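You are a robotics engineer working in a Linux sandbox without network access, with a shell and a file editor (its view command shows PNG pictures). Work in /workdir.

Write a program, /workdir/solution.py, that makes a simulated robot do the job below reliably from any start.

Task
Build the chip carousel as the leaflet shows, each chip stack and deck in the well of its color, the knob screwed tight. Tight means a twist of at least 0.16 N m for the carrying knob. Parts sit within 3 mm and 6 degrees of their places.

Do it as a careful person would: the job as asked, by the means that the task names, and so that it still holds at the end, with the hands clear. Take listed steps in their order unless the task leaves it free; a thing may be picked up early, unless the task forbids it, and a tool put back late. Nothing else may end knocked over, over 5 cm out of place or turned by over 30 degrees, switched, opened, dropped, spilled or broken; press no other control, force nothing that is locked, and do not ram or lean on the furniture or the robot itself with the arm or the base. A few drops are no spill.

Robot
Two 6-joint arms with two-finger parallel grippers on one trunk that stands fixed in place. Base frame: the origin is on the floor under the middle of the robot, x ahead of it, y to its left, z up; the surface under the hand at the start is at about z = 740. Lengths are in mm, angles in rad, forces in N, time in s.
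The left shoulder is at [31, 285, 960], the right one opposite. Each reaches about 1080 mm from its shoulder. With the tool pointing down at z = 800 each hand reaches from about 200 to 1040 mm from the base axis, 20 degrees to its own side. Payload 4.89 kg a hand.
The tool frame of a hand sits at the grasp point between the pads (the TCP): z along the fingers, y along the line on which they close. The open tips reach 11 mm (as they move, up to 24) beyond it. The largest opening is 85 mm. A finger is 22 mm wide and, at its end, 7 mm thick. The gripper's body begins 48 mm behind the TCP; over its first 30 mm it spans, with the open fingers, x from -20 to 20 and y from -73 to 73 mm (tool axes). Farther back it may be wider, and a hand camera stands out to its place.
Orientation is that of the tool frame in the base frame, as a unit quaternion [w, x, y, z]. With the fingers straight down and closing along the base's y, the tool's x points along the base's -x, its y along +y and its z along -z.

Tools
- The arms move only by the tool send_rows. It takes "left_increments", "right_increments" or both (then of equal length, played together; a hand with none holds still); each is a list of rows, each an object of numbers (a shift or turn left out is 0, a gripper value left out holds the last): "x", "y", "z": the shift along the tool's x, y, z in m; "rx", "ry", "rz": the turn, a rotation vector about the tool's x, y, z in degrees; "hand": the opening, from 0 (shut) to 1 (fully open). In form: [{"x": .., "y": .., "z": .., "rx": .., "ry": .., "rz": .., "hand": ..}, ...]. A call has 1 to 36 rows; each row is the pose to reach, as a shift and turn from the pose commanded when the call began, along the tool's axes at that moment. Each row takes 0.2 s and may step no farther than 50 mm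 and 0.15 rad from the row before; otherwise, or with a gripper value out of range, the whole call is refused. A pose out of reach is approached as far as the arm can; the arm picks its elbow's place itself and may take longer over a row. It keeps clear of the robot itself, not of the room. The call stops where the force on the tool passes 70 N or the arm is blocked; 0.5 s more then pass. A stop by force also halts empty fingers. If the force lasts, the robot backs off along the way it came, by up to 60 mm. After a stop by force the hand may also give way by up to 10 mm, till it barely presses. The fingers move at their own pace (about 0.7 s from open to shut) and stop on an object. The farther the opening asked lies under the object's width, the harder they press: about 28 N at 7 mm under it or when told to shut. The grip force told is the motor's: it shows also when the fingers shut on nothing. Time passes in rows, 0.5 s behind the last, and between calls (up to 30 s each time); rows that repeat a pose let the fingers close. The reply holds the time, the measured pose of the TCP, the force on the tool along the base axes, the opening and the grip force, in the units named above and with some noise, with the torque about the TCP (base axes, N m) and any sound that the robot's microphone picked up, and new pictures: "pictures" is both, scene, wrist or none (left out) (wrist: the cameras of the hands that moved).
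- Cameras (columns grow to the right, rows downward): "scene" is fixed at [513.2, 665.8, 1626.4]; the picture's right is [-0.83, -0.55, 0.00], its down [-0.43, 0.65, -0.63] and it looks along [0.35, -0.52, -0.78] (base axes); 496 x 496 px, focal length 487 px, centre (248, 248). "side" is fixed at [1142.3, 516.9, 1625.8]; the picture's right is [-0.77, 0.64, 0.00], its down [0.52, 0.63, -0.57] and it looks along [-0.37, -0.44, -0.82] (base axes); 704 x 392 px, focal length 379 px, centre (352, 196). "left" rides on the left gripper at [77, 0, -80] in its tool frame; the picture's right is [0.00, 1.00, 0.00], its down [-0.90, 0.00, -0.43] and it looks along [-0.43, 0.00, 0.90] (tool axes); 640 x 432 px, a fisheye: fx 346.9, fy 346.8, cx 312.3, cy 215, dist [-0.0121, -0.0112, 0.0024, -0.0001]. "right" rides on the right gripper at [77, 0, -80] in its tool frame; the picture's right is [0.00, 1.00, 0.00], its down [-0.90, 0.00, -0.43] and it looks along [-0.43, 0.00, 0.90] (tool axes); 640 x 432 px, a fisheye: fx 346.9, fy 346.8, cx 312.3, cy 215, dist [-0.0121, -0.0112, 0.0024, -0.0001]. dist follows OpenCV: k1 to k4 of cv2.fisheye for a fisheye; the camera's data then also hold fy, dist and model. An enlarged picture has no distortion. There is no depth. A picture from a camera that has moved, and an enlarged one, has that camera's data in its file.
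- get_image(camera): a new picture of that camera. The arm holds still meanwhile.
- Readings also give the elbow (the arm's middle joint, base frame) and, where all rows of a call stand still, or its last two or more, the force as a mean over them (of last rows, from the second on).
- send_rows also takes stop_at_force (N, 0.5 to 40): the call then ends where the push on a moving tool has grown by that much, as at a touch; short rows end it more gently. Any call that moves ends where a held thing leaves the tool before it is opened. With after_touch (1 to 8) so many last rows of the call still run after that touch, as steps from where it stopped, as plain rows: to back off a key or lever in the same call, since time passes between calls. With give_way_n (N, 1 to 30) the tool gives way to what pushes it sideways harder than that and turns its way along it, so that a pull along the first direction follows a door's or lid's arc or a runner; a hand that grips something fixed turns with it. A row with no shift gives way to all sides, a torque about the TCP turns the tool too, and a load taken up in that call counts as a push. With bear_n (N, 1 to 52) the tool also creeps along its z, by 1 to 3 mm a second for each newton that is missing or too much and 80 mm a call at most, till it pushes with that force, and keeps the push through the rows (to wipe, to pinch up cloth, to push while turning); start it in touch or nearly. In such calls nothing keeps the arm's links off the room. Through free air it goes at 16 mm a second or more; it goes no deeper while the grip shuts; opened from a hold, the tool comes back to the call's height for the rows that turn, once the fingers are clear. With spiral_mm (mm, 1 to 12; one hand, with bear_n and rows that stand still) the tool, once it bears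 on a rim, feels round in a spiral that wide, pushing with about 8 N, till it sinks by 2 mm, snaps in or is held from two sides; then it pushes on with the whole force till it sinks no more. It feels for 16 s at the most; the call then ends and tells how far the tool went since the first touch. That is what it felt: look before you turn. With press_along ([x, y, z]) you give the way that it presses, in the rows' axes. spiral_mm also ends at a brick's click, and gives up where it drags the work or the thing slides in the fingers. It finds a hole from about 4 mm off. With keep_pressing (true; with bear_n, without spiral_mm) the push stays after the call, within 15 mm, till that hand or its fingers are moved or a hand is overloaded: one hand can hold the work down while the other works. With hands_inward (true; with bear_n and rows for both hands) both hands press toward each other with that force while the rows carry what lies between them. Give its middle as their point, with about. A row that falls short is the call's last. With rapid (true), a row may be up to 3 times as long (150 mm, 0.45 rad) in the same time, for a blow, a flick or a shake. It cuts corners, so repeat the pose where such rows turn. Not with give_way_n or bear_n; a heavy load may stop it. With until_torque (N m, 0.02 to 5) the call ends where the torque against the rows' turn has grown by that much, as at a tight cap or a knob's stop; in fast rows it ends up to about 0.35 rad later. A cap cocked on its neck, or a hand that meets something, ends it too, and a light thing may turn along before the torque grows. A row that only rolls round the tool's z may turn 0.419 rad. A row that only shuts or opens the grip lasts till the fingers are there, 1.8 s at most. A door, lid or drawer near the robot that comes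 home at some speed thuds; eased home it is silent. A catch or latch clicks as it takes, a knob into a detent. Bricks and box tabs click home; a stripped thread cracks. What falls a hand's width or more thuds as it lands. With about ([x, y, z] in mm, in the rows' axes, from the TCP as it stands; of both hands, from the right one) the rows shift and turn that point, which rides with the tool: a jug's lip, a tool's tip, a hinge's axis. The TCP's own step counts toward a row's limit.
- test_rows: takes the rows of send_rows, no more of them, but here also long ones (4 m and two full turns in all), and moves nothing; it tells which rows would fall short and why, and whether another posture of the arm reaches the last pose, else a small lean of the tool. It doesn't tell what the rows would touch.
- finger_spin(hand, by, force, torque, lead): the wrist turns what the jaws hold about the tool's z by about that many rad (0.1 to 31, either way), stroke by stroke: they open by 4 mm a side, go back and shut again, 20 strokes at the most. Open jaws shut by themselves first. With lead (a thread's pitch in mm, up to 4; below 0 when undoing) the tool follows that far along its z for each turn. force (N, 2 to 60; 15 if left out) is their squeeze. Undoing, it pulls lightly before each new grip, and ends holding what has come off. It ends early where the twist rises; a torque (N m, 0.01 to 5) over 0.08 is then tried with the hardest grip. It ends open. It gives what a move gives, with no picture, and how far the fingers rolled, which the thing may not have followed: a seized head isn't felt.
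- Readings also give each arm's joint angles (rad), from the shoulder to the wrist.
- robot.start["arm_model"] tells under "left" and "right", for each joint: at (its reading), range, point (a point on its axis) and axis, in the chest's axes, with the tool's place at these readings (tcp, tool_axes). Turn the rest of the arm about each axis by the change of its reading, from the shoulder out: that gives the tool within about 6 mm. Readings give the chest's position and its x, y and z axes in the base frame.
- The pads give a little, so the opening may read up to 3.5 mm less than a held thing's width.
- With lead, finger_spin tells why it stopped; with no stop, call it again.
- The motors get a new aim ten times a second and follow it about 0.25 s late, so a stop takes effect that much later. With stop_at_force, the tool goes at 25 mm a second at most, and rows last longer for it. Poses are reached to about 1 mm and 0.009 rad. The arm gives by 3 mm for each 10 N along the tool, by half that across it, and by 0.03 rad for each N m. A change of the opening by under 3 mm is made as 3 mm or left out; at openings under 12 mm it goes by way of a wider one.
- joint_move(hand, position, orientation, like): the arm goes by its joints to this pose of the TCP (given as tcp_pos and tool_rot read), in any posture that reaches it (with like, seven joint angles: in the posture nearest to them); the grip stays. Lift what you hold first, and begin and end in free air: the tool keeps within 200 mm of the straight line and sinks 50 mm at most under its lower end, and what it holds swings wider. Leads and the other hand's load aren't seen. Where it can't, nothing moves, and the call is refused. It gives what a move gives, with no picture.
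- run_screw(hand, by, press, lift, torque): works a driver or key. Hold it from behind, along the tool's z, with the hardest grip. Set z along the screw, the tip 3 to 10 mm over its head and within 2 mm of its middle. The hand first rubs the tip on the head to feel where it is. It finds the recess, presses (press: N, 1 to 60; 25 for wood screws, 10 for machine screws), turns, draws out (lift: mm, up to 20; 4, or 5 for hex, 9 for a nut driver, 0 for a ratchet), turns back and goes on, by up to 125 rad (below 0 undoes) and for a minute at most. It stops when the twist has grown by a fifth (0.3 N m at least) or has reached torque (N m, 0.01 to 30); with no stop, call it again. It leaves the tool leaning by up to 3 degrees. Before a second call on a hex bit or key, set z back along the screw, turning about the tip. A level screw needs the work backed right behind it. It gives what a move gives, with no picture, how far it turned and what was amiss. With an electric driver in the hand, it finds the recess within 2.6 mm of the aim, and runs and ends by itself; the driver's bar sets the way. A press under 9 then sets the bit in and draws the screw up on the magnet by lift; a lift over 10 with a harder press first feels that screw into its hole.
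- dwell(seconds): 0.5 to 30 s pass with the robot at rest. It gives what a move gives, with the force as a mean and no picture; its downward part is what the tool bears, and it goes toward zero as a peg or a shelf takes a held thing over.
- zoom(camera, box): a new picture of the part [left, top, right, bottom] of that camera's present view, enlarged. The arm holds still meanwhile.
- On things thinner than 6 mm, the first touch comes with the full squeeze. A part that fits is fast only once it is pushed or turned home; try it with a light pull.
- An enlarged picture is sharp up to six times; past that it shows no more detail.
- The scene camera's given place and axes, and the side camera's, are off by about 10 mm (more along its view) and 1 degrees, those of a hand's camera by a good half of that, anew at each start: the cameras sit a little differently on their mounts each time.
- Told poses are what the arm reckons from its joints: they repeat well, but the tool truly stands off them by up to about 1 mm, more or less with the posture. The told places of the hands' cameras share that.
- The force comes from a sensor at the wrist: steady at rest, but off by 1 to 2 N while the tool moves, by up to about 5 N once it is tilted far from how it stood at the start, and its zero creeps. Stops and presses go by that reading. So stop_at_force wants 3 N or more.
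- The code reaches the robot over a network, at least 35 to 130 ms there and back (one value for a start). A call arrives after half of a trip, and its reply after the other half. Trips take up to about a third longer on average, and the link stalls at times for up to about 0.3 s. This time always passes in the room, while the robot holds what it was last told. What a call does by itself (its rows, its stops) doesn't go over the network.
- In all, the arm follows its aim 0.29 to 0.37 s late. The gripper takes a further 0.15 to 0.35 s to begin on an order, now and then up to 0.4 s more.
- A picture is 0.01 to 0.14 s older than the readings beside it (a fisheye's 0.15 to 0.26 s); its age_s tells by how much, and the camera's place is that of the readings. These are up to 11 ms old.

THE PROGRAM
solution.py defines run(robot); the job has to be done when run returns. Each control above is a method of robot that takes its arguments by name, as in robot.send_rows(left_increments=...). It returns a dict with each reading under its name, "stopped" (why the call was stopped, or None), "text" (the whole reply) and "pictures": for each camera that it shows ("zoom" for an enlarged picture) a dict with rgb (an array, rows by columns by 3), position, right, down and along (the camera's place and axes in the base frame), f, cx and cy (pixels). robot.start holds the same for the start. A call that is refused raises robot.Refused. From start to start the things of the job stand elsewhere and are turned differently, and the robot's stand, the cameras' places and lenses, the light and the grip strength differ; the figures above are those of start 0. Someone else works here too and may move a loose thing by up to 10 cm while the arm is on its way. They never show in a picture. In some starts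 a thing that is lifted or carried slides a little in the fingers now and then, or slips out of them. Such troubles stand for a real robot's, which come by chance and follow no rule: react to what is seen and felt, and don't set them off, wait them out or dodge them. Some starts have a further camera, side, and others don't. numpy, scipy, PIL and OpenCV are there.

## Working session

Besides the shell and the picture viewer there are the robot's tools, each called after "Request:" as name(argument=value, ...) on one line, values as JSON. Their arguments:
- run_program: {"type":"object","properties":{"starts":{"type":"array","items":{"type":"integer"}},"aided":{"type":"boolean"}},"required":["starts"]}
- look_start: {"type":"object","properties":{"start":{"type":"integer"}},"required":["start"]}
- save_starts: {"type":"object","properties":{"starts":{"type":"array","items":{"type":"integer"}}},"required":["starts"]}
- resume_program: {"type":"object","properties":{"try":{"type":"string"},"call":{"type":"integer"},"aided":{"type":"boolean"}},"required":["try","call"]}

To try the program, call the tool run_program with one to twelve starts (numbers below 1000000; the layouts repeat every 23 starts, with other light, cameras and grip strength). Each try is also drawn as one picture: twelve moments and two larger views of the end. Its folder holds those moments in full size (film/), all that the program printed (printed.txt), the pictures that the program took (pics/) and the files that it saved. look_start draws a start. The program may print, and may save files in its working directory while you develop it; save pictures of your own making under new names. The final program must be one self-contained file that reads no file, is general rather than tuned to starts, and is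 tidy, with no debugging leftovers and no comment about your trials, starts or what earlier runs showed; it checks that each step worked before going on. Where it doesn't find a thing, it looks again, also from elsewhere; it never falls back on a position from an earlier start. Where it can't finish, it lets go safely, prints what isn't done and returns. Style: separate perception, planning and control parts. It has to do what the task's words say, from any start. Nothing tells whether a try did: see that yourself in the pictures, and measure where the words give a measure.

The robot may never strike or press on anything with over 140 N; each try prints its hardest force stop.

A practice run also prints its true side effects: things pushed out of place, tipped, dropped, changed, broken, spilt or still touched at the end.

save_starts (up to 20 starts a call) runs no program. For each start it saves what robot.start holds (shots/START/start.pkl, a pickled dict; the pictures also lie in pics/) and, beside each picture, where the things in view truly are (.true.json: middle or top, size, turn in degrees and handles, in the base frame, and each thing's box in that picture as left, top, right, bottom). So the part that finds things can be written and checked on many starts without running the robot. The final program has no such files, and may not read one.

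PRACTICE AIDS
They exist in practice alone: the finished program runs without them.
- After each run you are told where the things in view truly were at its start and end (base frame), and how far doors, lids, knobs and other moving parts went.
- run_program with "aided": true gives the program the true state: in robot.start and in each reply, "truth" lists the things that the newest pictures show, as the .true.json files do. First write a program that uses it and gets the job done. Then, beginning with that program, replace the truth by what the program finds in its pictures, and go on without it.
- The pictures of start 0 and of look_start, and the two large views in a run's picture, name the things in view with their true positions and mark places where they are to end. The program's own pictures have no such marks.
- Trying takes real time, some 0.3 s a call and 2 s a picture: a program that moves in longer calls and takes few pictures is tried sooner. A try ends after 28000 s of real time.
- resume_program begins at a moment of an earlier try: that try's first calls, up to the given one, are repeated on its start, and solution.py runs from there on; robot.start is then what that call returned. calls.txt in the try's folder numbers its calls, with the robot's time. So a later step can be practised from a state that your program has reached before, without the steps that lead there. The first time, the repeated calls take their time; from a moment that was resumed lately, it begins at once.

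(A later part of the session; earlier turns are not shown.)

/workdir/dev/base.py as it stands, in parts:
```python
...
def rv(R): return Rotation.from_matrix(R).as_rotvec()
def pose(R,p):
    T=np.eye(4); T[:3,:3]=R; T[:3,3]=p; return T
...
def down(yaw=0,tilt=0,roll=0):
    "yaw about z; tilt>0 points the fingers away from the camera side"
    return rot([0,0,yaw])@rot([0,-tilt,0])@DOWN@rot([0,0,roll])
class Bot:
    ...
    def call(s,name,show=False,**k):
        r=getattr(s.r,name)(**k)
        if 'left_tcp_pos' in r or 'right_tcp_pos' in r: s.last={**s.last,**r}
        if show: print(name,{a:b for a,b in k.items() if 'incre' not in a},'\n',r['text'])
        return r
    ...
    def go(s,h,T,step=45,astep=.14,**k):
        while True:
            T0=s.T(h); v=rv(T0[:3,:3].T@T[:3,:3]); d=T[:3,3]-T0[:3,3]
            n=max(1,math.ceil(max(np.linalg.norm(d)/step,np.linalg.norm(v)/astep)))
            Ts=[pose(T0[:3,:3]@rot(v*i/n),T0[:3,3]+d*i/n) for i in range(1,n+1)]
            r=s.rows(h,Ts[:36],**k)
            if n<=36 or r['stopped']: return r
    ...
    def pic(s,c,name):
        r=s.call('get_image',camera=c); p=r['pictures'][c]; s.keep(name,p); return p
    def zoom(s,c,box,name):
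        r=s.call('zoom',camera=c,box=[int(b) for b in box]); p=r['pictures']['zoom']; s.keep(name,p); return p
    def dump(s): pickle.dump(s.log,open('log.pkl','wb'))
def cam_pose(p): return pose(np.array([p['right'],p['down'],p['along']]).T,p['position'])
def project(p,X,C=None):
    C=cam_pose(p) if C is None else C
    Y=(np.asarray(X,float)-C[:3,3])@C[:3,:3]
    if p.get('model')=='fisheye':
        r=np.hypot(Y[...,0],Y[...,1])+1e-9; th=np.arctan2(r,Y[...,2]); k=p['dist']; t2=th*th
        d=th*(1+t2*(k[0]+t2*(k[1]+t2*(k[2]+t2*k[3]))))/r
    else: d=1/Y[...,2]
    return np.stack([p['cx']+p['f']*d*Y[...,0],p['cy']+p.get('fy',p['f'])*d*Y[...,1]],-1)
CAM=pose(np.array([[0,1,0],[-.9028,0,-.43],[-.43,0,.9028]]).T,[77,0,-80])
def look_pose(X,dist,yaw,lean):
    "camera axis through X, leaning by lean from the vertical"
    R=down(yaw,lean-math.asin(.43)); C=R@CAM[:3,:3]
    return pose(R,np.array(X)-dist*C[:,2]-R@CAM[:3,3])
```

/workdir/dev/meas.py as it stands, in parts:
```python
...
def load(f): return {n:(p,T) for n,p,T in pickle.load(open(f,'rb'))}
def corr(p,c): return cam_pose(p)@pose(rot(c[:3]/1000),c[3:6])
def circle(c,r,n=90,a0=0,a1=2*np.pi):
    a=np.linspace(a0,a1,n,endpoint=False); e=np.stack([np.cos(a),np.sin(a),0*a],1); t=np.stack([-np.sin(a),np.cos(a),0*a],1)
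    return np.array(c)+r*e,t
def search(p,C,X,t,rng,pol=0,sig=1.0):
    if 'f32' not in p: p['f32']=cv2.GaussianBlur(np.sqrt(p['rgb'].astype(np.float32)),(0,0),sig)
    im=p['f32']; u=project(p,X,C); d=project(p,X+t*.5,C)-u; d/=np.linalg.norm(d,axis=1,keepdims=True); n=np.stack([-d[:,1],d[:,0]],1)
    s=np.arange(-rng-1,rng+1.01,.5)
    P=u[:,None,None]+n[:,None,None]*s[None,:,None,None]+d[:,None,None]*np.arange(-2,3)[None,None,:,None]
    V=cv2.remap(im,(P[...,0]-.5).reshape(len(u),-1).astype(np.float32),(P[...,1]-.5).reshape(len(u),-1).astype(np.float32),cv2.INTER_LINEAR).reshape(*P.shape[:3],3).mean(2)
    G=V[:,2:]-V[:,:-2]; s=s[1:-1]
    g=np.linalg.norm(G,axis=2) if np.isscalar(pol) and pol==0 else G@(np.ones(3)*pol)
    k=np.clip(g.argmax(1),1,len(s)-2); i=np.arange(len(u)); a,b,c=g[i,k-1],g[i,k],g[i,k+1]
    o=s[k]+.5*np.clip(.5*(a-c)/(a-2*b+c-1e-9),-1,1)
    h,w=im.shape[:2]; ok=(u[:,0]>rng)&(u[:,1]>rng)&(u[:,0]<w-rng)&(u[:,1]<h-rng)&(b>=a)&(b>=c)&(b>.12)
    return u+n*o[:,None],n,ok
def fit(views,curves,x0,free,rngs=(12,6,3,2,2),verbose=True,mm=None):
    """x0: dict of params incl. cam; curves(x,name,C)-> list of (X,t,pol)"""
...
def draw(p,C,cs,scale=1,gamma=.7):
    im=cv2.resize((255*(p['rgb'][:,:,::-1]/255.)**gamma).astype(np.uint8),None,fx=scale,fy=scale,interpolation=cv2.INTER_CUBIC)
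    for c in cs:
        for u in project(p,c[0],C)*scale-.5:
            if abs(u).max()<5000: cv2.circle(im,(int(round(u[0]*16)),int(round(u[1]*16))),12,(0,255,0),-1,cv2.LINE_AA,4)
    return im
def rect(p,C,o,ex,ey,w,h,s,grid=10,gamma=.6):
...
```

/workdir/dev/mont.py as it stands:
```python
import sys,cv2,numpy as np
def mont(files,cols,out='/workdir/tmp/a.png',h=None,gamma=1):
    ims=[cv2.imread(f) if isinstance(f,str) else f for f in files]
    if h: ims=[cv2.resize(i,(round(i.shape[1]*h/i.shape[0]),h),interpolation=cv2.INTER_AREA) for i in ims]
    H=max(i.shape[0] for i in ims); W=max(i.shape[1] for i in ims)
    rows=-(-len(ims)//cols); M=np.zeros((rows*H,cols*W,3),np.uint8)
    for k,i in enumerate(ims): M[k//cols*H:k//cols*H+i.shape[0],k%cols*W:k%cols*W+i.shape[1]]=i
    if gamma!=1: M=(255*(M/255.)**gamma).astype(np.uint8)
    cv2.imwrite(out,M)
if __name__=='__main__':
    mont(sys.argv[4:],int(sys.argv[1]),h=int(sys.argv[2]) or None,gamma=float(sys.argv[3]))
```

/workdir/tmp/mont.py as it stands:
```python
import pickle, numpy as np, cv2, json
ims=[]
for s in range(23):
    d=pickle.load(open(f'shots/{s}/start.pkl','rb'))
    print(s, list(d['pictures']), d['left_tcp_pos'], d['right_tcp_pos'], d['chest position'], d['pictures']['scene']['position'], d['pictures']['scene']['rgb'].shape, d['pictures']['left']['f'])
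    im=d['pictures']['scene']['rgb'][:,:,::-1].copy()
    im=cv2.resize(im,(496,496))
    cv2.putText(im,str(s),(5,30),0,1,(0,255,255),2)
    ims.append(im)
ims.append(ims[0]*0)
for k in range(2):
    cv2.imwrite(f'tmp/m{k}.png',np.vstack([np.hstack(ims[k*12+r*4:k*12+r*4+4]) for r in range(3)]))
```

View /workdir/tmp/a.png

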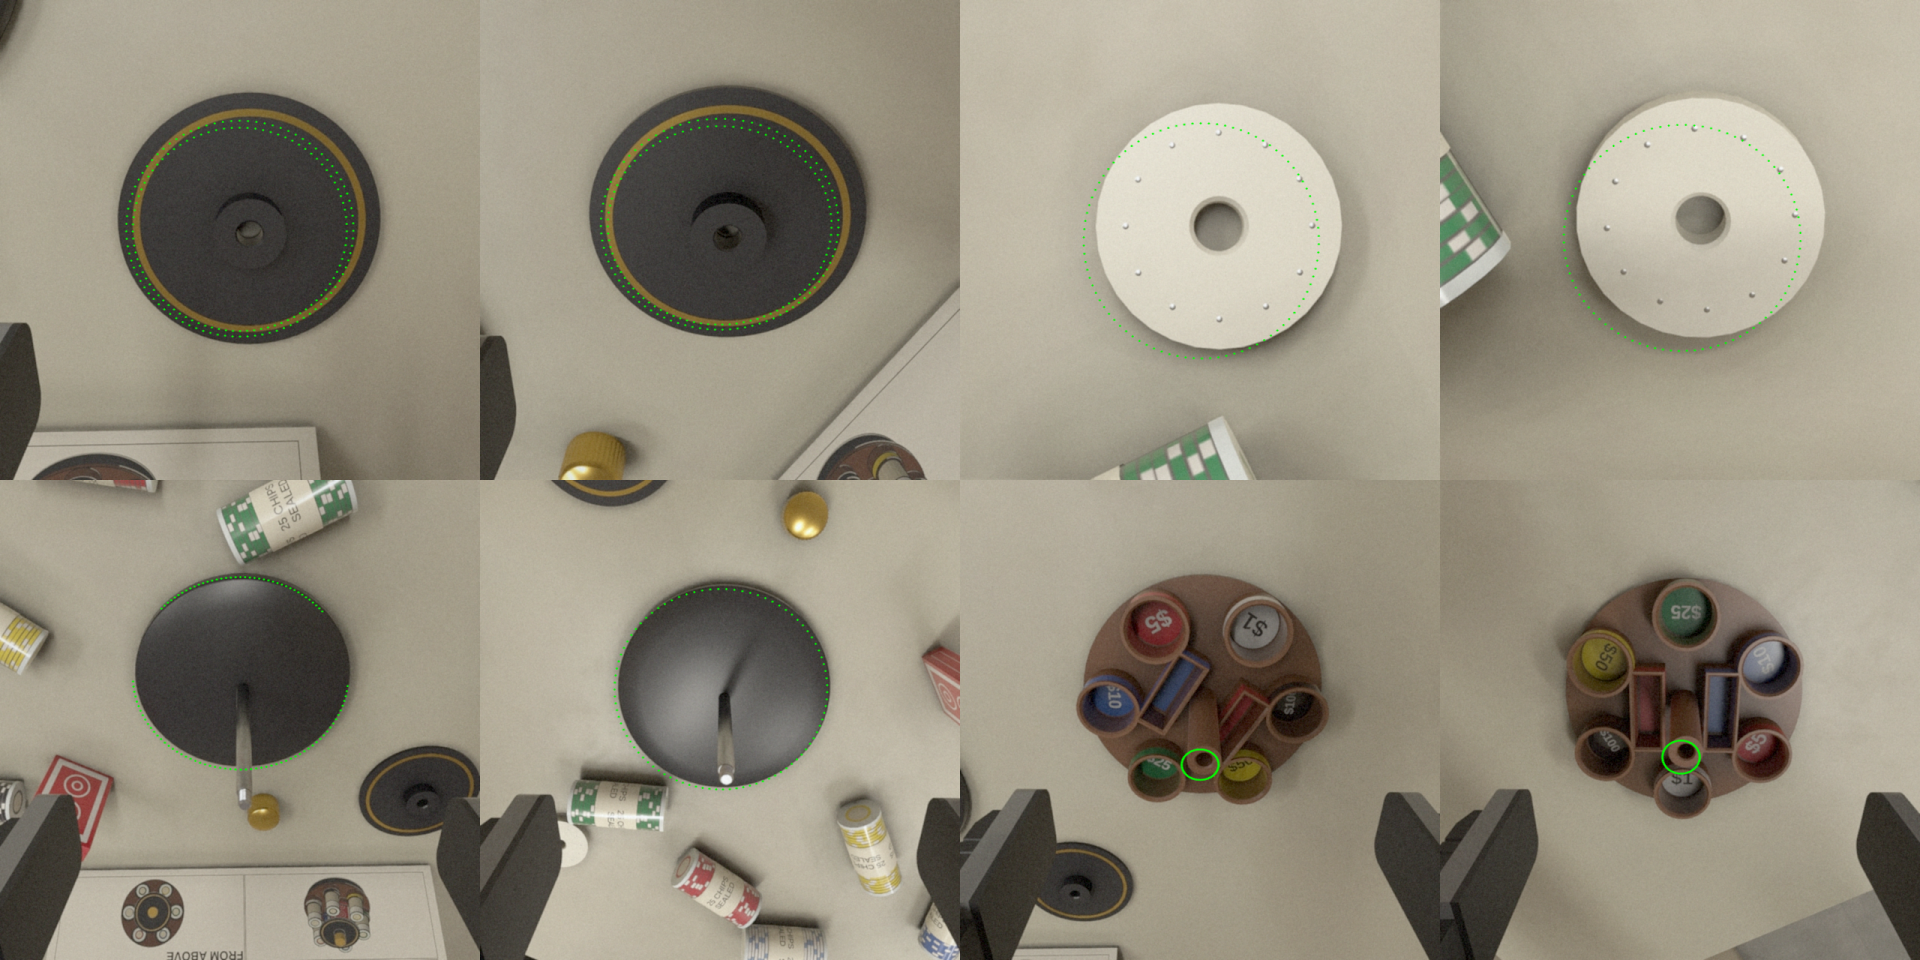

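```bash
cd /workdir; cat > tmp/m1.py <<'E'
import sys; sys.path.insert(0,'/workdir/dev')
from meas import *
L=load('runs/004_start0/log.pkl')
V={n:L[n][0] for n in L if n.endswith('z') and n[:4] in('race','cove','foot','drum')}
stage=0
def curves(x,n,C):
    out=[]
    if n.startswith('cover') :
        out+= [(*circle(x['cov'],x['covr'][0]),[-1,0,1]),(*circle(x['cov'],x['covr'][1]),[1,0,-1])]
    if n.startswith('race'): out+=[(*circle(x['race'],x['racer']),[1,1,1])]
    if n.startswith('foot') and stage:
        c=x['foot']; d=cam_pose(V[n])[:2,3]-x0['foot'][:2]; a=math.atan2(d[1],d[0])
        if np.linalg.norm(d)>140:
            out+=[(*circle([*c[:2],x['tz']],x['fr'],40,a-.8,a+.8),[-1,-1,-1]),(*circle(c,x['fr'],60,a+1.5,a+2*np.pi-1.5),[-1,-1,-1])]
        else: out+=[(*circle(c,x['fr'],90),[-1,-1,-1])]
    if n.startswith('drum') and stage>1: out+=[(*circle(x['tube'],x['tuber'],40),[1,1,1])]
    return out
x0=dict(cam=np.zeros(6),cov=[936,280,744],covr=[48.5,51.5],race=[591,155,750],racer=26,foot=np.array([805,100,752.]),fr=90,tz=740,tube=[709,412,840],tuber=11)
x=fit(V,curves,x0,['cam'],rngs=(40,20,10))
x=fit(V,curves,x,['cam','covr'],rngs=(10,6))
stage=1
x=fit(V,curves,x,['cam','covr','foot','tz'],rngs=(8,4,3))
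stage=2
x=fit(V,curves,x,['cam','cov','covr','race','racer','foot','fr','tz','tube','tuber'],rngs=(6,4,3,2))
pickle.dump(x,open('tmp/x0.pkl','wb'))
mont([draw(V[n],corr(V[n],x['cam']),curves(x,n,cam_pose(V[n]))) for n in ['cover0z','race2z','foot1z','drum1z']],4,h=480)
E
python3 tmp/m1.py
```

```text
{'race0z': 0.64, 'race1z': 0.56, 'race2z': 0.59, 'cover0z': 1.1, 'cover1z': 0.9, 'cover2z': 1.18}
{'cam': array([ 14.225, -13.628,  23.295,  -0.265,   6.397,  30.313])}
{'race0z': 0.31, 'race1z': 0.62, 'race2z': 0.41, 'cover0z': 0.32, 'cover1z': 0.24, 'cover2z': 0.29}
{'cam': array([  9.292, -15.795,  40.176,   0.107,   5.62 ,  25.794]), 'covr': array([48.501, 54.262])}
{'foot0z': 0.46, 'foot1z': 1.05, 'foot2z': 0.48, 'foot3z': 0.5, 'foot4z': 1.36, 'race0z': 0.16, 'race1z': 0.25, 'race2z': 0.2, 'cover0z': 0.29, 'cover1z': 0.19, 'cover2z': 0.29}
{'cam': array([  1.714, -11.159,  29.49 ,  -0.904,   3.76 ,  24.21 ]), 'covr': array([48.87 , 54.699]), 'foot': array([809.912, 101.653, 750.112]), 'tz': array(716.77)}
{'drum0z': 0.31, 'drum1z': 0.52, 'drum2z': 0.44, 'drum3z': 0.52, 'drum4z': 0.34, 'drum5z': 0.19, 'drum6z': 0.47, 'foot0z': 0.48, 'foot1z': 0.93, 'foot2z': 0.39, 'foot3z': 0.38, 'foot4z': 0.63, 'race0z': 0.15, 'race1z': 0.18, 'race2z': 0.12, 'cover0z': 0.1, 'cover1z': 0.19, 'cover2z': 0.1}
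{'cam': array([  1.293, -15.446,  36.499,  -0.404,   4.649,  51.555]), 'cov': array([935.202, 279.69 , 748.725]), 'covr': array([42.557, 47.493]), 'race': array([591.546, 154.966, 752.357]), 'racer': array(22.121), 'foot': array([810.788, 102.416, 754.557]), 'fr': array(83.336), 'tz': array(729.579), 'tube': array([709.368, 413.079, 839.543]), 'tuber': array(10.222)}
```

View /workdir/tmp/a.png

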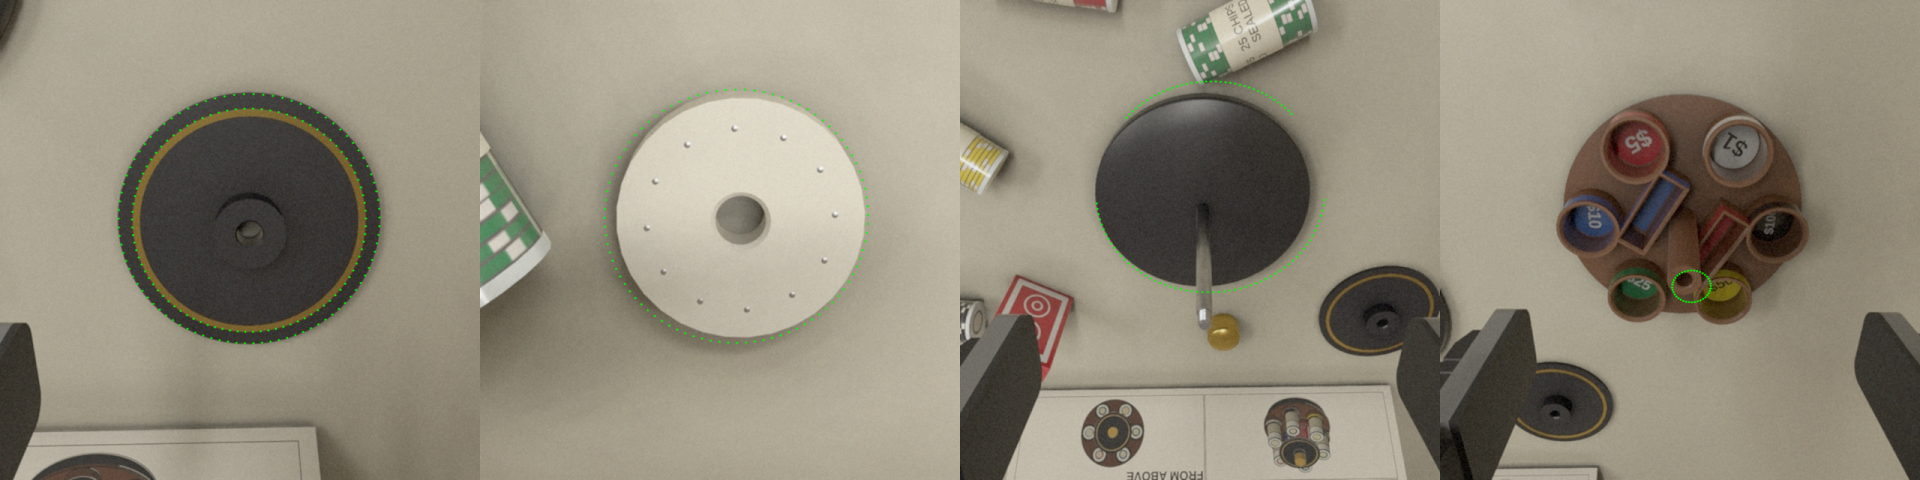

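```bash
cd /workdir; sed -i 's/G=V\[:,2:\]-V\[:,:-2\]/G=V[:,:-2]-V[:,2:]/' dev/meas.py; python3 tmp/m1.py
```

```text
{'race0z': 0.65, 'race1z': 0.18, 'race2z': 0.22, 'cover0z': 0.24, 'cover1z': 0.27, 'cover2z': 0.26}
{'cam': array([12.451, -5.976, 41.107, -2.501,  6.671,  9.908])}
{'race0z': 0.64, 'race1z': 0.19, 'race2z': 0.24, 'cover0z': 0.29, 'cover1z': 0.14, 'cover2z': 0.28}
{'cam': array([12.997, -5.65 , 31.99 , -2.496,  6.814, 10.288]), 'covr': array([48.161, 51.648])}
{'foot0z': 0.08, 'foot1z': 0.12, 'foot2z': 0.15, 'foot3z': 0.14, 'foot4z': 0.08, 'race0z': 0.19, 'race1z': 0.41, 'race2z': 0.64, 'cover0z': 0.5, 'cover1z': 0.14, 'cover2z': 0.14}
{'cam': array([ 13.27 ,  10.778, -10.071,  -6.468,   7.159,   2.957]), 'covr': array([49.602, 53.202]), 'foot': array([804.876,  99.346, 748.456]), 'tz': array(738.987)}
{'drum0z': 0.42, 'drum1z': 0.29, 'drum2z': 0.21, 'drum3z': 0.24, 'drum4z': 0.19, 'drum5z': 0.1, 'drum6z': 0.19, 'foot0z': 0.05, 'foot1z': 0.11, 'foot2z': 0.19, 'foot3z': 0.09, 'foot4z': 0.06, 'race0z': 0.1, 'race1z': 0.12, 'race2z': 0.04, 'cover0z': 0.39, 'cover1z': 0.14, 'cover2z': 0.06}
{'cam': array([  8.942,  11.269, -11.203,  -6.691,   5.375,   3.52 ]), 'cov': array([935.669, 279.942, 743.12 ]), 'covr': array([49.714, 53.301]), 'race': array([591.048, 154.599, 747.52 ]), 'racer': array(27.116), 'foot': array([804.845,  99.394, 749.122]), 'fr': array(89.687), 'tz': array(738.311), 'tube': array([709.342, 411.841, 838.935]), 'tuber': array(11.14)}
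```

```bash
cd /workdir; cat dev/base.py - > solution.py <<'E'
def run(robot):
    b=Bot(robot); rng=np.random.default_rng(0)
    b.go('right',pose(down(),[450,-450,1100]))
    def shot(h,name,X,dist,yaw,lean,half,off=(0,0,0),full=True):
        T=look_pose(np.array(X)+off,dist,yaw,lean)
        r=b.go(h,T); p0=b.T(h)[:3,3]; t0=r['time']
        r=b.call('dwell',seconds=.5); p1=b.T(h)[:3,3]
        p=b.pic(h,name)
        u,v=project(p,X); w=half/dist*347
        z=b.zoom(h,[u-w,v-w,u+w,v+w],name+'z')
        print(name,p0-T[:3,3],p1-T[:3,3],p['position']-z['position'],r['time']-t0,z['f'],z['cx'],z['cy'],z['along']-p['along'],(np.linalg.inv(b.T(h))@cam_pose(p))[:3,3])
    b.go('left',look_pose([709,412,780],380,0,0))
    for i,(yaw,lean,dist,off) in enumerate([(0,0,300,(0,0,0)),(0,.7,280,(40,0,0)),(1.5,.6,300,(0,60,0)),(2.6,.4,380,(0,0,0)),(1.5,0,250,(0,0,0)),(0,.2,400,(80,100,0)),(-1.5,.7,300,(0,-40,0))]):
        shot('left',f'drum{i}',[709,412,780],dist,yaw,lean,115,off)
    for i,(yaw,lean,dist,off) in enumerate([(0,.3,330,(0,0,0)),(0,.8,360,(80,0,0)),(-1.5,.5,380,(50,0,0)),(-2.6,.4,360,(-60,0,0)),(-1.5,0.1,320,(0,0,0)),(0,.4,450,(0,130,0))]):
        shot('left',f'foot{i}',[805,100,780],dist,yaw,lean,110,off)
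    b.go('left',look_pose([591,155,750],400,0,0))
    for i,(yaw,lean,dist,off) in enumerate([(0,0.,170,(0,0,0)),(0,.5,200,(30,50,0)),(1.5,.3,300,(50,0,0)),(2.8,.3,220,(0,30,0)),(-1.5,.6,220,(0,0,0))]):
        shot('left',f'race{i}',[591,155,750],dist,yaw,lean,40,off)
    b.go('left',look_pose([591,155,750],400,0,0))
    b.go('left',look_pose([850,280,750],400,0,0.3))
    for i,(yaw,lean,dist,off) in enumerate([(0,0.4,200,(0,0,0)),(0,.8,260,(50,0,0)),(-1,.5,300,(-50,50,0))]):
        shot('left',f'cover{i}',[936,280,750],dist,yaw,lean,70,off)
    b.go('left',look_pose([850,280,750],400,0,0.3))
    for i,(yaw,lean) in enumerate([(0,0.5),(-1,.6)]):
        shot('left',f'knob{i}',[954,123,750],380,yaw,lean,36)
    b.go('left',look_pose([668,127,760],380,0,0.3))
    for i,(yaw,lean) in enumerate([(0,0.),(-1.1,.7),(2,.5)]):
        shot('left',f'stack{i}',[668,127,760],300,yaw,lean,55)
    b.go('left',pose(down(),[450,450,1100]))
    b.go('right',look_pose([800,-100,750],430,0,0.3))
    for i,(yaw,lean) in enumerate([(0,0.5),(1,.7)]):
        shot('right',f'red{i}',[912,-56,790],330,yaw,lean,60)
    for i,(yaw,lean) in enumerate([(0,0.4),(1,.5)]):
        shot('right',f'blue{i}',[932,-282,790],300,yaw,lean,60)
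    for i,(yaw,lean) in enumerate([(0,0.2),(2,.6),(-1,.6)]):
        shot('right',f'white{i}',[602,-98,760],250,yaw,lean,55)
    b.dump()
E
```

```text
(no output)
```

Request:
run_program(starts=[0])

```text
start 0: the program ran to its end; ended at 151 s after 141 calls; force stops 0; side effects: none; picture: runs/005_start0/film.png
truly, at the start (base frame, mm): carousel foot middle [805.0, 100.0, 818.0], turned -90.0 degrees; ball race middle [591.0, 155.0, 745.0], turned 1.0 degrees; chip stack middle [602.0, -98.0, 760.0], turned 26.0 degrees; chip stack middle [633.0, 2.0, 760.0], turned 173.0 degrees; chip stack middle [726.0, -221.0, 760.0], turned -70.0 degrees; chip stack middle [668.0, 127.0, 760.0], turned -154.0 degrees; chip stack middle [749.0, -97.0, 760.0], turned 146.0 degrees; chip stack middle [930.0, -158.0, 760.0], turned -159.0 degrees; card deck middle [912.0, -56.0, 785.0], turned 61.0 degrees; card deck middle [932.0, -282.0, 785.0], turned -145.0 degrees; chip drum middle [709.0, 412.0, 790.0], turned 149.0 degrees; deck cover middle [936.0, 280.0, 748.0], turned -77.0 degrees; carrying knob middle [954.0, 123.0, 753.0], turned -128.0 degrees
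truly, at the end (base frame, mm): carousel foot middle [805.0, 100.0, 818.0], turned -90.0 degrees; ball race middle [591.0, 155.0, 745.0], turned 1.0 degrees; chip stack middle [602.0, -98.0, 760.0], turned 26.0 degrees; chip stack middle [633.0, 2.0, 760.0], turned 173.0 degrees; chip stack middle [726.0, -221.0, 760.0], turned -70.0 degrees; chip stack middle [668.0, 127.0, 760.0], turned -154.0 degrees; chip stack middle [749.0, -97.0, 760.0], turned 146.0 degrees; chip stack middle [930.0, -158.0, 760.0], turned -159.0 degrees; card deck middle [912.0, -56.0, 785.0], turned 61.0 degrees; card deck middle [932.0, -282.0, 785.0], turned -145.0 degrees; chip drum middle [709.0, 412.0, 790.0], turned 149.0 degrees; deck cover middle [936.0, 280.0, 748.0], turned -77.0 degrees; carrying knob middle [954.0, 123.0, 753.0], turned -128.0 degrees
385.4 725.2 536.8 [0. 0. 0.] [ 76.559   0.085 -78.869]
race2 [0.696 0.019 0.261] [0.696 0.119 0.261] [0. 0. 0.] 1.1000000000000085 2295.7 -76.0 344.4 [0. 0. 0.] [ 76.655  -0.508 -78.484]
race3 [-0.618  0.713  0.086] [-0.518  0.513  0.086] [0. 0. 0.] 1.1000000000000085 1675.5 85.2 408.2 [0. 0. 0.] [ 77.27   -0.144 -78.426]
race4 [ 2.829 -3.869  5.641] [ 2.829 -3.769  5.541] [0. 0. 0.] 1.0999999999999943 1677.4 90.5 392.5 [-0.  0.  0.] [ 77.022   0.095 -78.455]
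cover0 [ 0.918  0.4   -0.361] [0.518 0.1   0.439] [0. 0. 0.] 1.0999999999999943 832.9 322.0 324.1 [0. 0. 0.] [ 76.67   -0.1   -78.651]
cover1 [-0.22  0.2  -0.34] [-0.02 -0.1  -0.14] [0. 0. 0.] 1.0 1080.3 322.7 507.4 [0. 0. 0.] [ 77.108  -0.085 -78.705]
cover2 [-0.427  0.302 -0.761] [-0.327  0.202 -0.561] [ 0.  -0.1  0. ] 1.1000000000000085 1259.9 255.4 72.7 [0. 0. 0.] [ 76.749   0.201 -78.748]
knob0 [ 0.461 -0.1    0.835] [ 0.361 -0.1    0.635] [0. 0. 0.] 1.0999999999999943 2387.5 315.0 326.8 [0. 0. 0.] [ 76.829   0.059 -78.548]
knob1 [ 0.033  0.59  -0.208] [-0.067  0.39  -0.108] [0. 0. 0.] 1.1000000000000085 2387.5 311.3 319.8 [0. 0. 0.] [ 76.711   0.132 -78.792]
stack0 [-0.214  0.    -0.356] [-0.214  0.3   -0.756] [0. 0. 0.] 1.1000000000000085 1707.4 318.7 322.5 [0. 0. 0.] [ 76.109   0.112 -78.785]
stack1 [ 0.099 -0.523  0.998] [ 0.099 -0.523  0.898] [0. 0. 0.] 1.0999999999999943 1707.4 318.7 322.5 [0. 0. 0.] [ 76.789   0.176 -78.547]
stack2 [0.588 0.538 0.039] [0.588 0.438 0.039] [0. 0. 0.] 1.0999999999999943 1707.4 318.7 317.2 [0. 0. 0.] [ 77.176  -0.065 -78.855]
red0 [-0.61   0.5    0.112] [-0.21   0.3    0.312] [0.  0.  0.1] 1.1000000000000085 1707.4 318.7 330.1 [-0.  0. -0.] [ 76.166   0.044 -80.449]
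red1 [ 0.386 -0.216 -0.547] [ 0.086 -0.016 -0.447] [0. 0. 0.] 1.1000000000000085 1721.7 321.4 325.2 [0. 0. 0.] [ 76.372  -0.747 -80.086]
blue0 [ 0.16   1.3   -0.164] [ 0.16   1.2   -0.164] [ 0.   0.  -0.1] 1.0 1550.3 323.6 331.6 [0. 0. 0.] [ 76.234  -0.125 -80.171]
blue1 [ 0.073 -0.302  0.239] [ 0.373 -0.302 -0.561] [0. 0. 0.] 1.0999999999999943 1552.0 318.8 324.7 [0. 0. 0.] [ 76.508  -0.723 -79.953]
white0 [-0.876 -1.     0.15 ] [-0.976 -0.8    0.25 ] [0.1 0.  0. ] 1.0999999999999943 1400.3 323.6 322.0 [0. 0. 0.] [ 75.949   0.281 -80.511]
white1 [-0.13  -0.082  0.182] [-0.23   0.118 -0.018] [0. 0. 0.] 1.0999999999999943 1403.1 318.9 319.8 [0. 0. 0.] [ 77.289  -0.875 -80.395]
white2 [-0.427 -0.444  0.182] [-0.427 -0.544  0.182] [0. 0. 0.] 1.0 1400.3 323.3 326.4 [0. 0. 0.] [ 76.237   0.745 -80.053]
```

```bash
cd /workdir; cat runs/005_start0/printed.txt | cut -c1-170; cd runs/005_start0; python3 ../../dev/mont.py 4 480 0.8 stack0z.png stack1z.png stack2z.png red0z.png blue0z.png white0z.png white1z.png white2z.png
```

```text
drum0 [-0.714  0.3    0.044] [-0.714  0.4    0.044] [0. 0. 0.] 1.2000000000000002 746.1 323.4 317.2 [0. 0. 0.] [ 76.168   0.1   -78.902]
drum1 [ 0.56   0.2   -0.206] [ 0.56   0.    -0.206] [0. 0. 0.] 1.0 651.7 321.9 422.3 [0. 0. 0.] [ 77.147  -0.328 -78.364]
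drum2 [-0.475 -0.173 -0.583] [-0.475 -0.473  0.217] [0. 0. 0.] 1.0999999999999996 692.7 334.4 481.7 [0. 0. 0.] [ 76.952  -0.285 -78.603]
drum3 [ 0.064  0.464 -0.247] [-0.036  0.464 -0.347] [0. 0. 0.] 1.1000000000000014 987.9 320.7 319.8 [0. 0. 0.] [ 77.438   0.004 -78.194]
drum4 [ 0.616 -0.227 -0.157] [ 0.716 -0.227 -0.057] [0. 0. 0.] 1.0 586.1 317.0 319.8 [0. 0. 0.] [ 76.314  -0.089 -78.719]
drum5 [-0.174  0.6   -0.056] [-0.274  0.3    0.044] [0. 0. 0.] 1.0999999999999979 900.9 606.8 544.0 [0. 0. 0.] [ 76.051   0.075 -78.813]
drum6 [ 0.471  0.003 -0.102] [ 0.571 -0.197 -0.202] [ 0.  -0.1  0. ] 1.1000000000000014 716.9 312.4 419.3 [0. 0. 0.] [ 77.251   0.301 -78.664]
foot0 [-0.555  0.     0.902] [-0.355  0.1    1.102] [0. 0. 0.] 1.0 881.0 319.2 325.8 [0. 0. 0.] [ 76.178  -0.109 -78.867]
foot1 [-0.086  0.3    0.092] [0.314 0.2   0.492] [0. 0. 0.] 1.0999999999999943 924.2 320.6 512.6 [0. 0. 0.] [ 76.957   0.158 -78.518]
foot2 [-0.365 -0.509 -0.265] [-0.465 -0.509 -0.265] [0. 0. 0.] 1.1000000000000014 1001.1 470.8 331.7 [ 0. -0.  0.] [ 76.753   0.477 -78.541]
foot3 [ 0.338  0.051 -0.026] [0.538 0.151 0.174] [0. 0. 0.] 1.1000000000000014 930.2 223.8 473.0 [0. 0. 0.] [ 77.496   0.38  -78.811]
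foot4 [ 0.144 -0.525  0.212] [ 0.044 -0.425 -0.088] [0. 0. 0.] 1.1000000000000014 850.7 320.8 321.4 [0. 0. 0.] [ 76.835  -0.083 -78.683]
foot5 [-0.427  0.9   -0.519] [-0.427  0.6   -0.519] [0. 0. 0.] 1.0 1137.8 680.0 323.6 [-0.  0.  0.] [ 76.308  -0.259 -78.712]
race0 [-0.616 -0.3   -0.259] [-0.716 -0.2   -0.059] [0. 0. 0.] 1.0999999999999943 1308.2 315.2 317.8 [0. 0. 0.] [ 75.854  -0.15  -78.942]
race1 [ 0.065 -0.4   -0.506] [ 0.065 -0.8   -0.506] [0. 0. 0.] 1.1000000000000014 1385.4 725.2 536.8 [0. 0. 0.] [ 76.559   0.085 -78.869]
race2 [0.696 0.019 0.261] [0.696 0.119 0.261] [0. 0. 0.] 1.1000000000000085 2295.7 -76.0 344.4 [0. 0. 0.] [ 76.655  -0.508 -78.484]
race3 [-0.618  0.713  0.086] [-0.518  0.513  0.086] [0. 0. 0.] 1.1000000000000085 1675.5 85.2 408.2 [0. 0. 0.] [ 77.27   -0.144 -78.426]
race4 [ 2.829 -3.869  5.641] [ 2.829 -3.769  5.541] [0. 0. 0.] 1.0999999999999943 1677.4 90.5 392.5 [-0.  0.  0.] [ 77.022   0.095 -78.455]
cover0 [ 0.918  0.4   -0.361] [0.518 0.1   0.439] [0. 0. 0.] 1.0999999999999943 832.9 322.0 324.1 [0. 0. 0.] [ 76.67   -0.1   -78.651]
cover1 [-0.22  0.2  -0.34] [-0.02 -0.1  -0.14] [0. 0. 0.] 1.0 1080.3 322.7 507.4 [0. 0. 0.] [ 77.108  -0.085 -78.705]
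cover2 [-0.427  0.302 -0.761] [-0.327  0.202 -0.561] [ 0.  -0.1  0. ] 1.1000000000000085 1259.9 255.4 72.7 [0. 0. 0.] [ 76.749   0.201 -78.748]
knob0 [ 0.461 -0.1    0.835] [ 0.361 -0.1    0.635] [0. 0. 0.] 1.0999999999999943 2387.5 315.0 326.8 [0. 0. 0.] [ 76.829   0.059 -78.548]
knob1 [ 0.033  0.59  -0.208] [-0.067  0.39  -0.108] [0. 0. 0.] 1.1000000000000085 2387.5 311.3 319.8 [0. 0. 0.] [ 76.711   0.132 -78.792]
stack0 [-0.214  0.    -0.356] [-0.214  0.3   -0.756] [0. 0. 0.] 1.1000000000000085 1707.4 318.7 322.5 [0. 0. 0.] [ 76.109   0.112 -78.785]
stack1 [ 0.099 -0.523  0.998] [ 0.099 -0.523  0.898] [0. 0. 0.] 1.0999999999999943 1707.4 318.7 322.5 [0. 0. 0.] [ 76.789   0.176 -78.547]
stack2 [0.588 0.538 0.039] [0.588 0.438 0.039] [0. 0. 0.] 1.0999999999999943 1707.4 318.7 317.2 [0. 0. 0.] [ 77.176  -0.065 -78.855]
red0 [-0.61   0.5    0.112] [-0.21   0.3    0.312] [0.  0.  0.1] 1.1000000000000085 1707.4 318.7 330.1 [-0.  0. -0.] [ 76.166   0.044 -80.449]
red1 [ 0.386 -0.216 -0.547] [ 0.086 -0.016 -0.447] [0. 0. 0.] 1.1000000000000085 1721.7 321.4 325.2 [0. 0. 0.] [ 76.372  -0.747 -80.086]
blue0 [ 0.16   1.3   -0.164] [ 0.16   1.2   -0.164] [ 0.   0.  -0.1] 1.0 1550.3 323.6 331.6 [0. 0. 0.] [ 76.234  -0.125 -80.171]
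blue1 [ 0.073 -0.302  0.239] [ 0.373 -0.302 -0.561] [0. 0. 0.] 1.0999999999999943 1552.0 318.8 324.7 [0. 0. 0.] [ 76.508  -0.723 -79.953]
white0 [-0.876 -1.     0.15 ] [-0.976 -0.8    0.25 ] [0.1 0.  0. ] 1.0999999999999943 1400.3 323.6 322.0 [0. 0. 0.] [ 75.949   0.281 -80.511]
white1 [-0.13  -0.082  0.182] [-0.23   0.118 -0.018] [0. 0. 0.] 1.0999999999999943 1403.1 318.9 319.8 [0. 0. 0.] [ 77.289  -0.875 -80.395]
white2 [-0.427 -0.444  0.182] [-0.427 -0.544  0.182] [0. 0. 0.] 1.0 1400.3 323.3 326.4 [0. 0. 0.] [ 76.237   0.745 -80.053]
```

View /workdir/tmp/a.png

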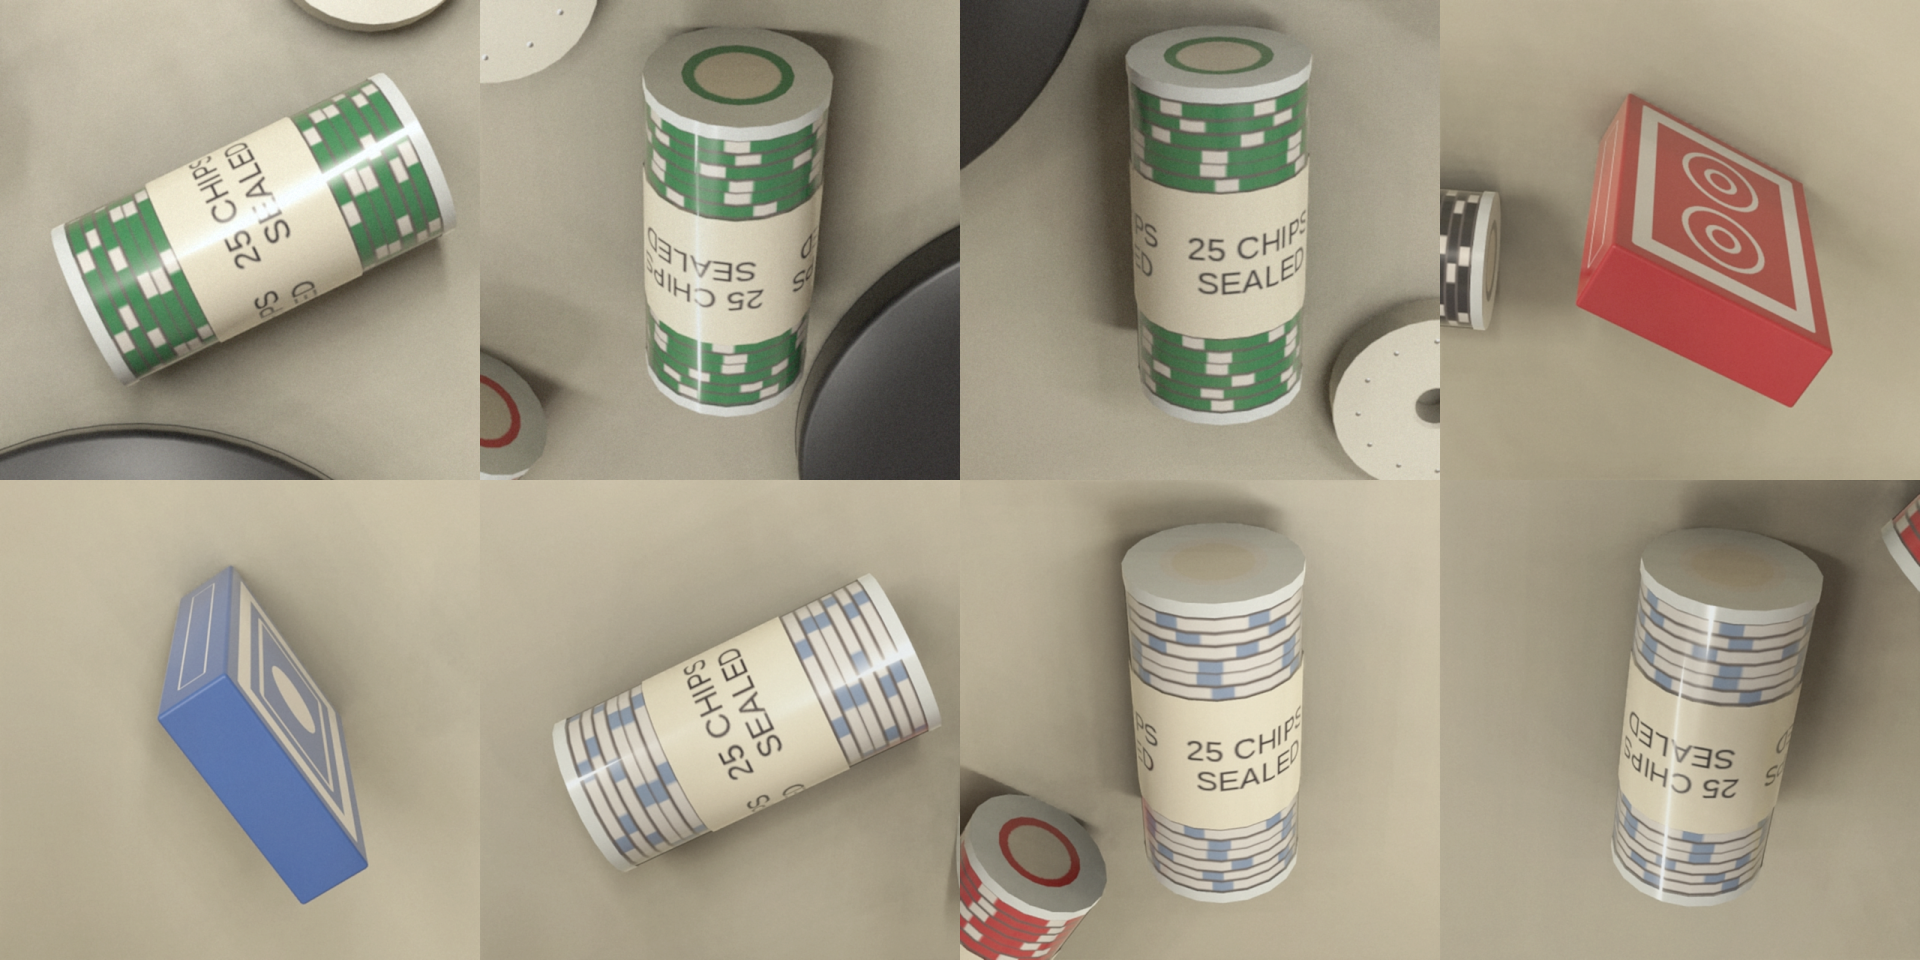

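```bash
cd /workdir; cat > tmp/m2.py <<'E'
import sys; sys.path.insert(0,'/workdir/dev')
from meas import *
import meas
L=load('runs/005_start0/log.pkl')
for mode in 'AB':
  for suffix in ('z',''):
    V={n:dict(L[n][0]) for n in L if n.endswith('z')==(suffix=='z') and n[:4] in('race','cove','foot','drum')}
    if mode=='B':
        for n,p in V.items():
            C=L[n][1]['left']@pose(CAM[:3,:3],[76.7,0,-78.6]); p['position']=C[:3,3]; p['right'],p['down'],p['along']=C[:3,:3].T
    def curves(x,n,C):
        out=[]
        if n.startswith('cover') :
            out+= [(*circle(x['cov'],x['covr'][0]),[-1,0,1]),(*circle(x['cov'],x['covr'][1]),[1,0,-1])]
        if n.startswith('race'): out+=[(*circle(x['race'],x['racer']),[1,1,1])]
        if n.startswith('foot'):
            c=x['foot']; d=cam_pose(V[n])[:2,3]-x0['foot'][:2]; a=math.atan2(d[1],d[0])
            if np.linalg.norm(d)>140:
                out+=[(*circle([*c[:2],x['tz']],x['fr'],40,a-.8,a+.8),[-1,-1,-1]),(*circle(c,x['fr'],60,a+1.5,a+2*np.pi-1.5),[-1,-1,-1])]
            else: out+=[(*circle(c,x['fr'],90,a+1.5,a+2*np.pi-1.5),[-1,-1,-1])]
        if n.startswith('drum') and suffix: out+=[(*circle(x['tube'],x['tuber'],40),[1,1,1])]
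        return out
    x0=pickle.load(open('tmp/x0.pkl','rb'))
    x=fit(V,curves,x0,['cam','cov','covr','race','racer','foot','fr','tz']+(['tube','tuber'] if suffix else []),rngs=(10,8,6,4,3,2) if suffix else (3,3,2,2))
    if mode=='A' and suffix: pickle.dump(x,open('tmp/x1.pkl','wb'))
E
python3 tmp/m2.py
```

```text
{'drum0z': 0.03, 'drum1z': 0.11, 'drum2z': 0.16, 'drum3z': 0.09, 'drum4z': 0.11, 'drum5z': 0.11, 'drum6z': 0.08, 'foot0z': 0.06, 'foot1z': 0.13, 'foot2z': 0.11, 'foot3z': 0.14, 'foot4z': 0.05, 'foot5z': 0.11, 'race0z': 0.03, 'race1z': 0.04, 'race2z': 0.08, 'race3z': 0.08, 'race4z': 0.12, 'cover0z': 0.1, 'cover1z': 0.06, 'cover2z': 0.09}
{'cam': array([ 11.012,   9.829, -10.006,  -6.175,   5.825,   4.693]), 'cov': array([935.916, 279.73 , 742.769]), 'covr': array([49.571, 52.99 ]), 'race': array([591.052, 154.643, 748.209]), 'racer': array(26.929), 'foot': array([804.751,  99.658, 749.714]), 'fr': array(89.245), 'tz': array(736.499), 'tube': array([709.3  , 411.844, 838.21 ]), 'tuber': array(11.078)}
{'foot0': 0.16, 'foot1': 0.14, 'foot2': 0.1, 'foot3': 0.13, 'foot4': 0.1, 'foot5': 0.21, 'race0': 0.06, 'race1': 0.05, 'race2': 0.12, 'race3': 0.07, 'race4': 0.09, 'cover0': 0.26, 'cover1': 0.24, 'cover2': 0.38}
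{'cam': array([  9.221,   9.887, -10.851,  -5.972,   5.595,   4.642]), 'cov': array([935.81 , 279.725, 742.862]), 'covr': array([48.933, 53.47 ]), 'race': array([591.062, 154.673, 748.063]), 'racer': array(27.013), 'foot': array([804.572,  99.561, 749.755]), 'fr': array(88.935), 'tz': array(740.542)}
{'drum0z': 0.09, 'drum1z': 0.13, 'drum2z': 0.14, 'drum3z': 0.21, 'drum4z': 0.09, 'drum5z': 0.17, 'drum6z': 0.05, 'foot0z': 0.04, 'foot1z': 0.27, 'foot2z': 0.12, 'foot3z': 0.34, 'foot4z': 0.22, 'foot5z': 0.08, 'race0z': 0.06, 'race1z': 0.07, 'race2z': 0.12, 'race3z': 0.07, 'race4z': 0.03, 'cover0z': 0.08, 'cover1z': 0.06, 'cover2z': 0.05}
{'cam': array([ 10.796,   9.365, -12.589,  -6.073,   6.275,   2.69 ]), 'cov': array([935.85 , 279.924, 743.64 ]), 'covr': array([49.777, 53.227]), 'race': array([590.764, 154.779, 750.37 ]), 'racer': array(26.919), 'foot': array([804.77 ,  99.992, 750.886]), 'fr': array(89.383), 'tz': array(737.004), 'tube': array([709.085, 411.994, 840.09 ]), 'tuber': array(11.095)}
{'foot0': 0.1, 'foot1': 0.26, 'foot2': 0.11, 'foot3': 0.17, 'foot4': 0.13, 'foot5': 0.18, 'race0': 0.09, 'race1': 0.06, 'race2': 0.15, 'race3': 0.08, 'race4': 0.07, 'cover0': 0.25, 'cover1': 0.25, 'cover2': 0.41}
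{'cam': array([  9.078,   9.477, -14.06 ,  -5.865,   6.152,   2.564]), 'cov': array([935.896, 279.927, 743.721]), 'covr': array([49.186, 53.751]), 'race': array([590.814, 154.816, 750.48 ]), 'racer': array(26.979), 'foot': array([804.619,  99.889, 751.233]), 'fr': array(89.041), 'tz': array(740.853)}
```

```bash
cd /workdir; cat >> dev/meas.py <<'E'
def hybrid(p,T):
    p=dict(p); C=cam_pose(p); U,_,Vt=np.linalg.svd(C[:3,:3]); R=U@Vt
    p['position']=T[:3,3]+R@CAM[:3,:3].T@np.array([77,0,-80]); return p
E
python3 - <<'E'
import re
s=open('/workdir/tmp/m2.py').read()
s=s.replace("for mode in 'AB'","for mode in 'C'").replace("    def curves","    V={n:hybrid(p,L[n][1]['left']) for n,p in V.items()}\n    def curves").replace("mode=='A'","mode=='C'")
open('/workdir/tmp/m2.py','w').write(s)
E
python3 tmp/m2.py
cat > tmp/m3.py <<'E'
import sys; sys.path.insert(0,'/workdir/dev')
from meas import *
L=load('runs/005_start0/log.pkl')
for h in('left','right'):
    A=[];b=[];rr=[]
    for n,(p,T) in L.items():
        if n.endswith('z') or (n[:3] in('red','blu','whi'))!=(h=='right'): continue
        R=T[h][:3,:3]; A.append(np.hstack([R,np.eye(3)])); b.append(p['position']-T[h][:3,3]); rr.append(rv(CAM[:3,:3].T@R.T@cam_pose(p)[:3,:3]))
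    A=np.vstack(A);b=np.concatenate(b); s=np.linalg.lstsq(A,b,rcond=None)[0]; print(s,np.std(A@s-b),np.mean(rr,0)*1000,np.std(rr,0)*1000)
E
python3 tmp/m3.py
```

```text
{'drum0z': 0.07, 'drum1z': 0.07, 'drum2z': 0.18, 'drum3z': 0.19, 'drum4z': 0.12, 'drum5z': 0.08, 'drum6z': 0.05, 'foot0z': 0.12, 'foot1z': 0.1, 'foot2z': 0.12, 'foot3z': 0.06, 'foot4z': 0.29, 'foot5z': 0.06, 'race0z': 0.06, 'race1z': 0.06, 'race2z': 0.09, 'race3z': 0.07, 'race4z': 0.04, 'cover0z': 0.06, 'cover1z': 0.06, 'cover2z': 0.07}
{'cam': array([ 10.936,   9.672, -10.897,  -6.176,   5.861,   4.564]), 'cov': array([935.67 , 279.842, 743.912]), 'covr': array([49.625, 53.054]), 'race': array([590.622, 154.764, 749.695]), 'racer': array(26.946), 'foot': array([804.396,  99.742, 750.788]), 'fr': array(89.38), 'tz': array(737.713), 'tube': array([708.977, 411.923, 839.9  ]), 'tuber': array(11.087)}
{'foot0': 0.1, 'foot1': 0.11, 'foot2': 0.13, 'foot3': 0.16, 'foot4': 0.31, 'foot5': 0.24, 'race0': 0.1, 'race1': 0.07, 'race2': 0.12, 'race3': 0.07, 'race4': 0.06, 'cover0': 0.26, 'cover1': 0.23, 'cover2': 0.38}
{'cam': array([  9.197,   9.804, -11.305,  -6.007,   5.652,   4.456]), 'cov': array([935.621, 279.849, 743.955]), 'covr': array([49.038, 53.583]), 'race': array([590.632, 154.788, 749.58 ]), 'racer': array(27.033), 'foot': array([804.23 ,  99.672, 750.941]), 'fr': array(89.018), 'tz': array(741.301)}
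[ 76.921   0.014 -79.843   0.353  -0.061  -1.219] 0.16930351345843792 [ 0.155 -0.622  0.986] [0.964 0.708 0.872]
[ 76.934   0.034 -80.05    0.899  -0.014   0.176] 0.1371026944859011 [ 0.048 -0.802  1.191] [0.557 0.522 0.803]
```

```bash
cd /workdir; cat > tmp/m4.py <<'E'
import sys; sys.path.insert(0,'/workdir/dev')
from meas import *
L=load('runs/005_start0/log.pkl'); x=pickle.load(open('tmp/x1.pkl','rb'))
V={n:hybrid(L[n][0],L[n][1]['left']) for n in L if n.endswith('z') and n[:4]=='drum'}
a=math.radians(149); ex=np.array([math.cos(a),math.sin(a),0]); ey=np.array([-ex[1],ex[0],0])
ims=[]
for n,z in (('drum4z',774),('drum1z',774)):
    ims.append(rect(V[n],corr(V[n],x['cam']),[709,411.9,z],ex,-ey,(-105,105),(-105,105),4.5))
mont(ims,2)
L0=load('runs/004_start0/log.pkl')
ims=[]
for n,e in (('g0z',[-1,0,0]),('g1z',[-1,0,0]),('g45w',[-1,0,0]),('g0w',[-1,0,0])):
    p,T=L0[n]; p=hybrid(p,T['right'])
    ims.append(rect(p,cam_pose(p),T['left'][:3,3],e,[0,0,-1],(-110,130) if n=='g0z' else (-90,90),(-200,40),2.6))
mont(ims,3,out='tmp/b.png')
E
python3 tmp/m4.py
```

```text
(no output)
```

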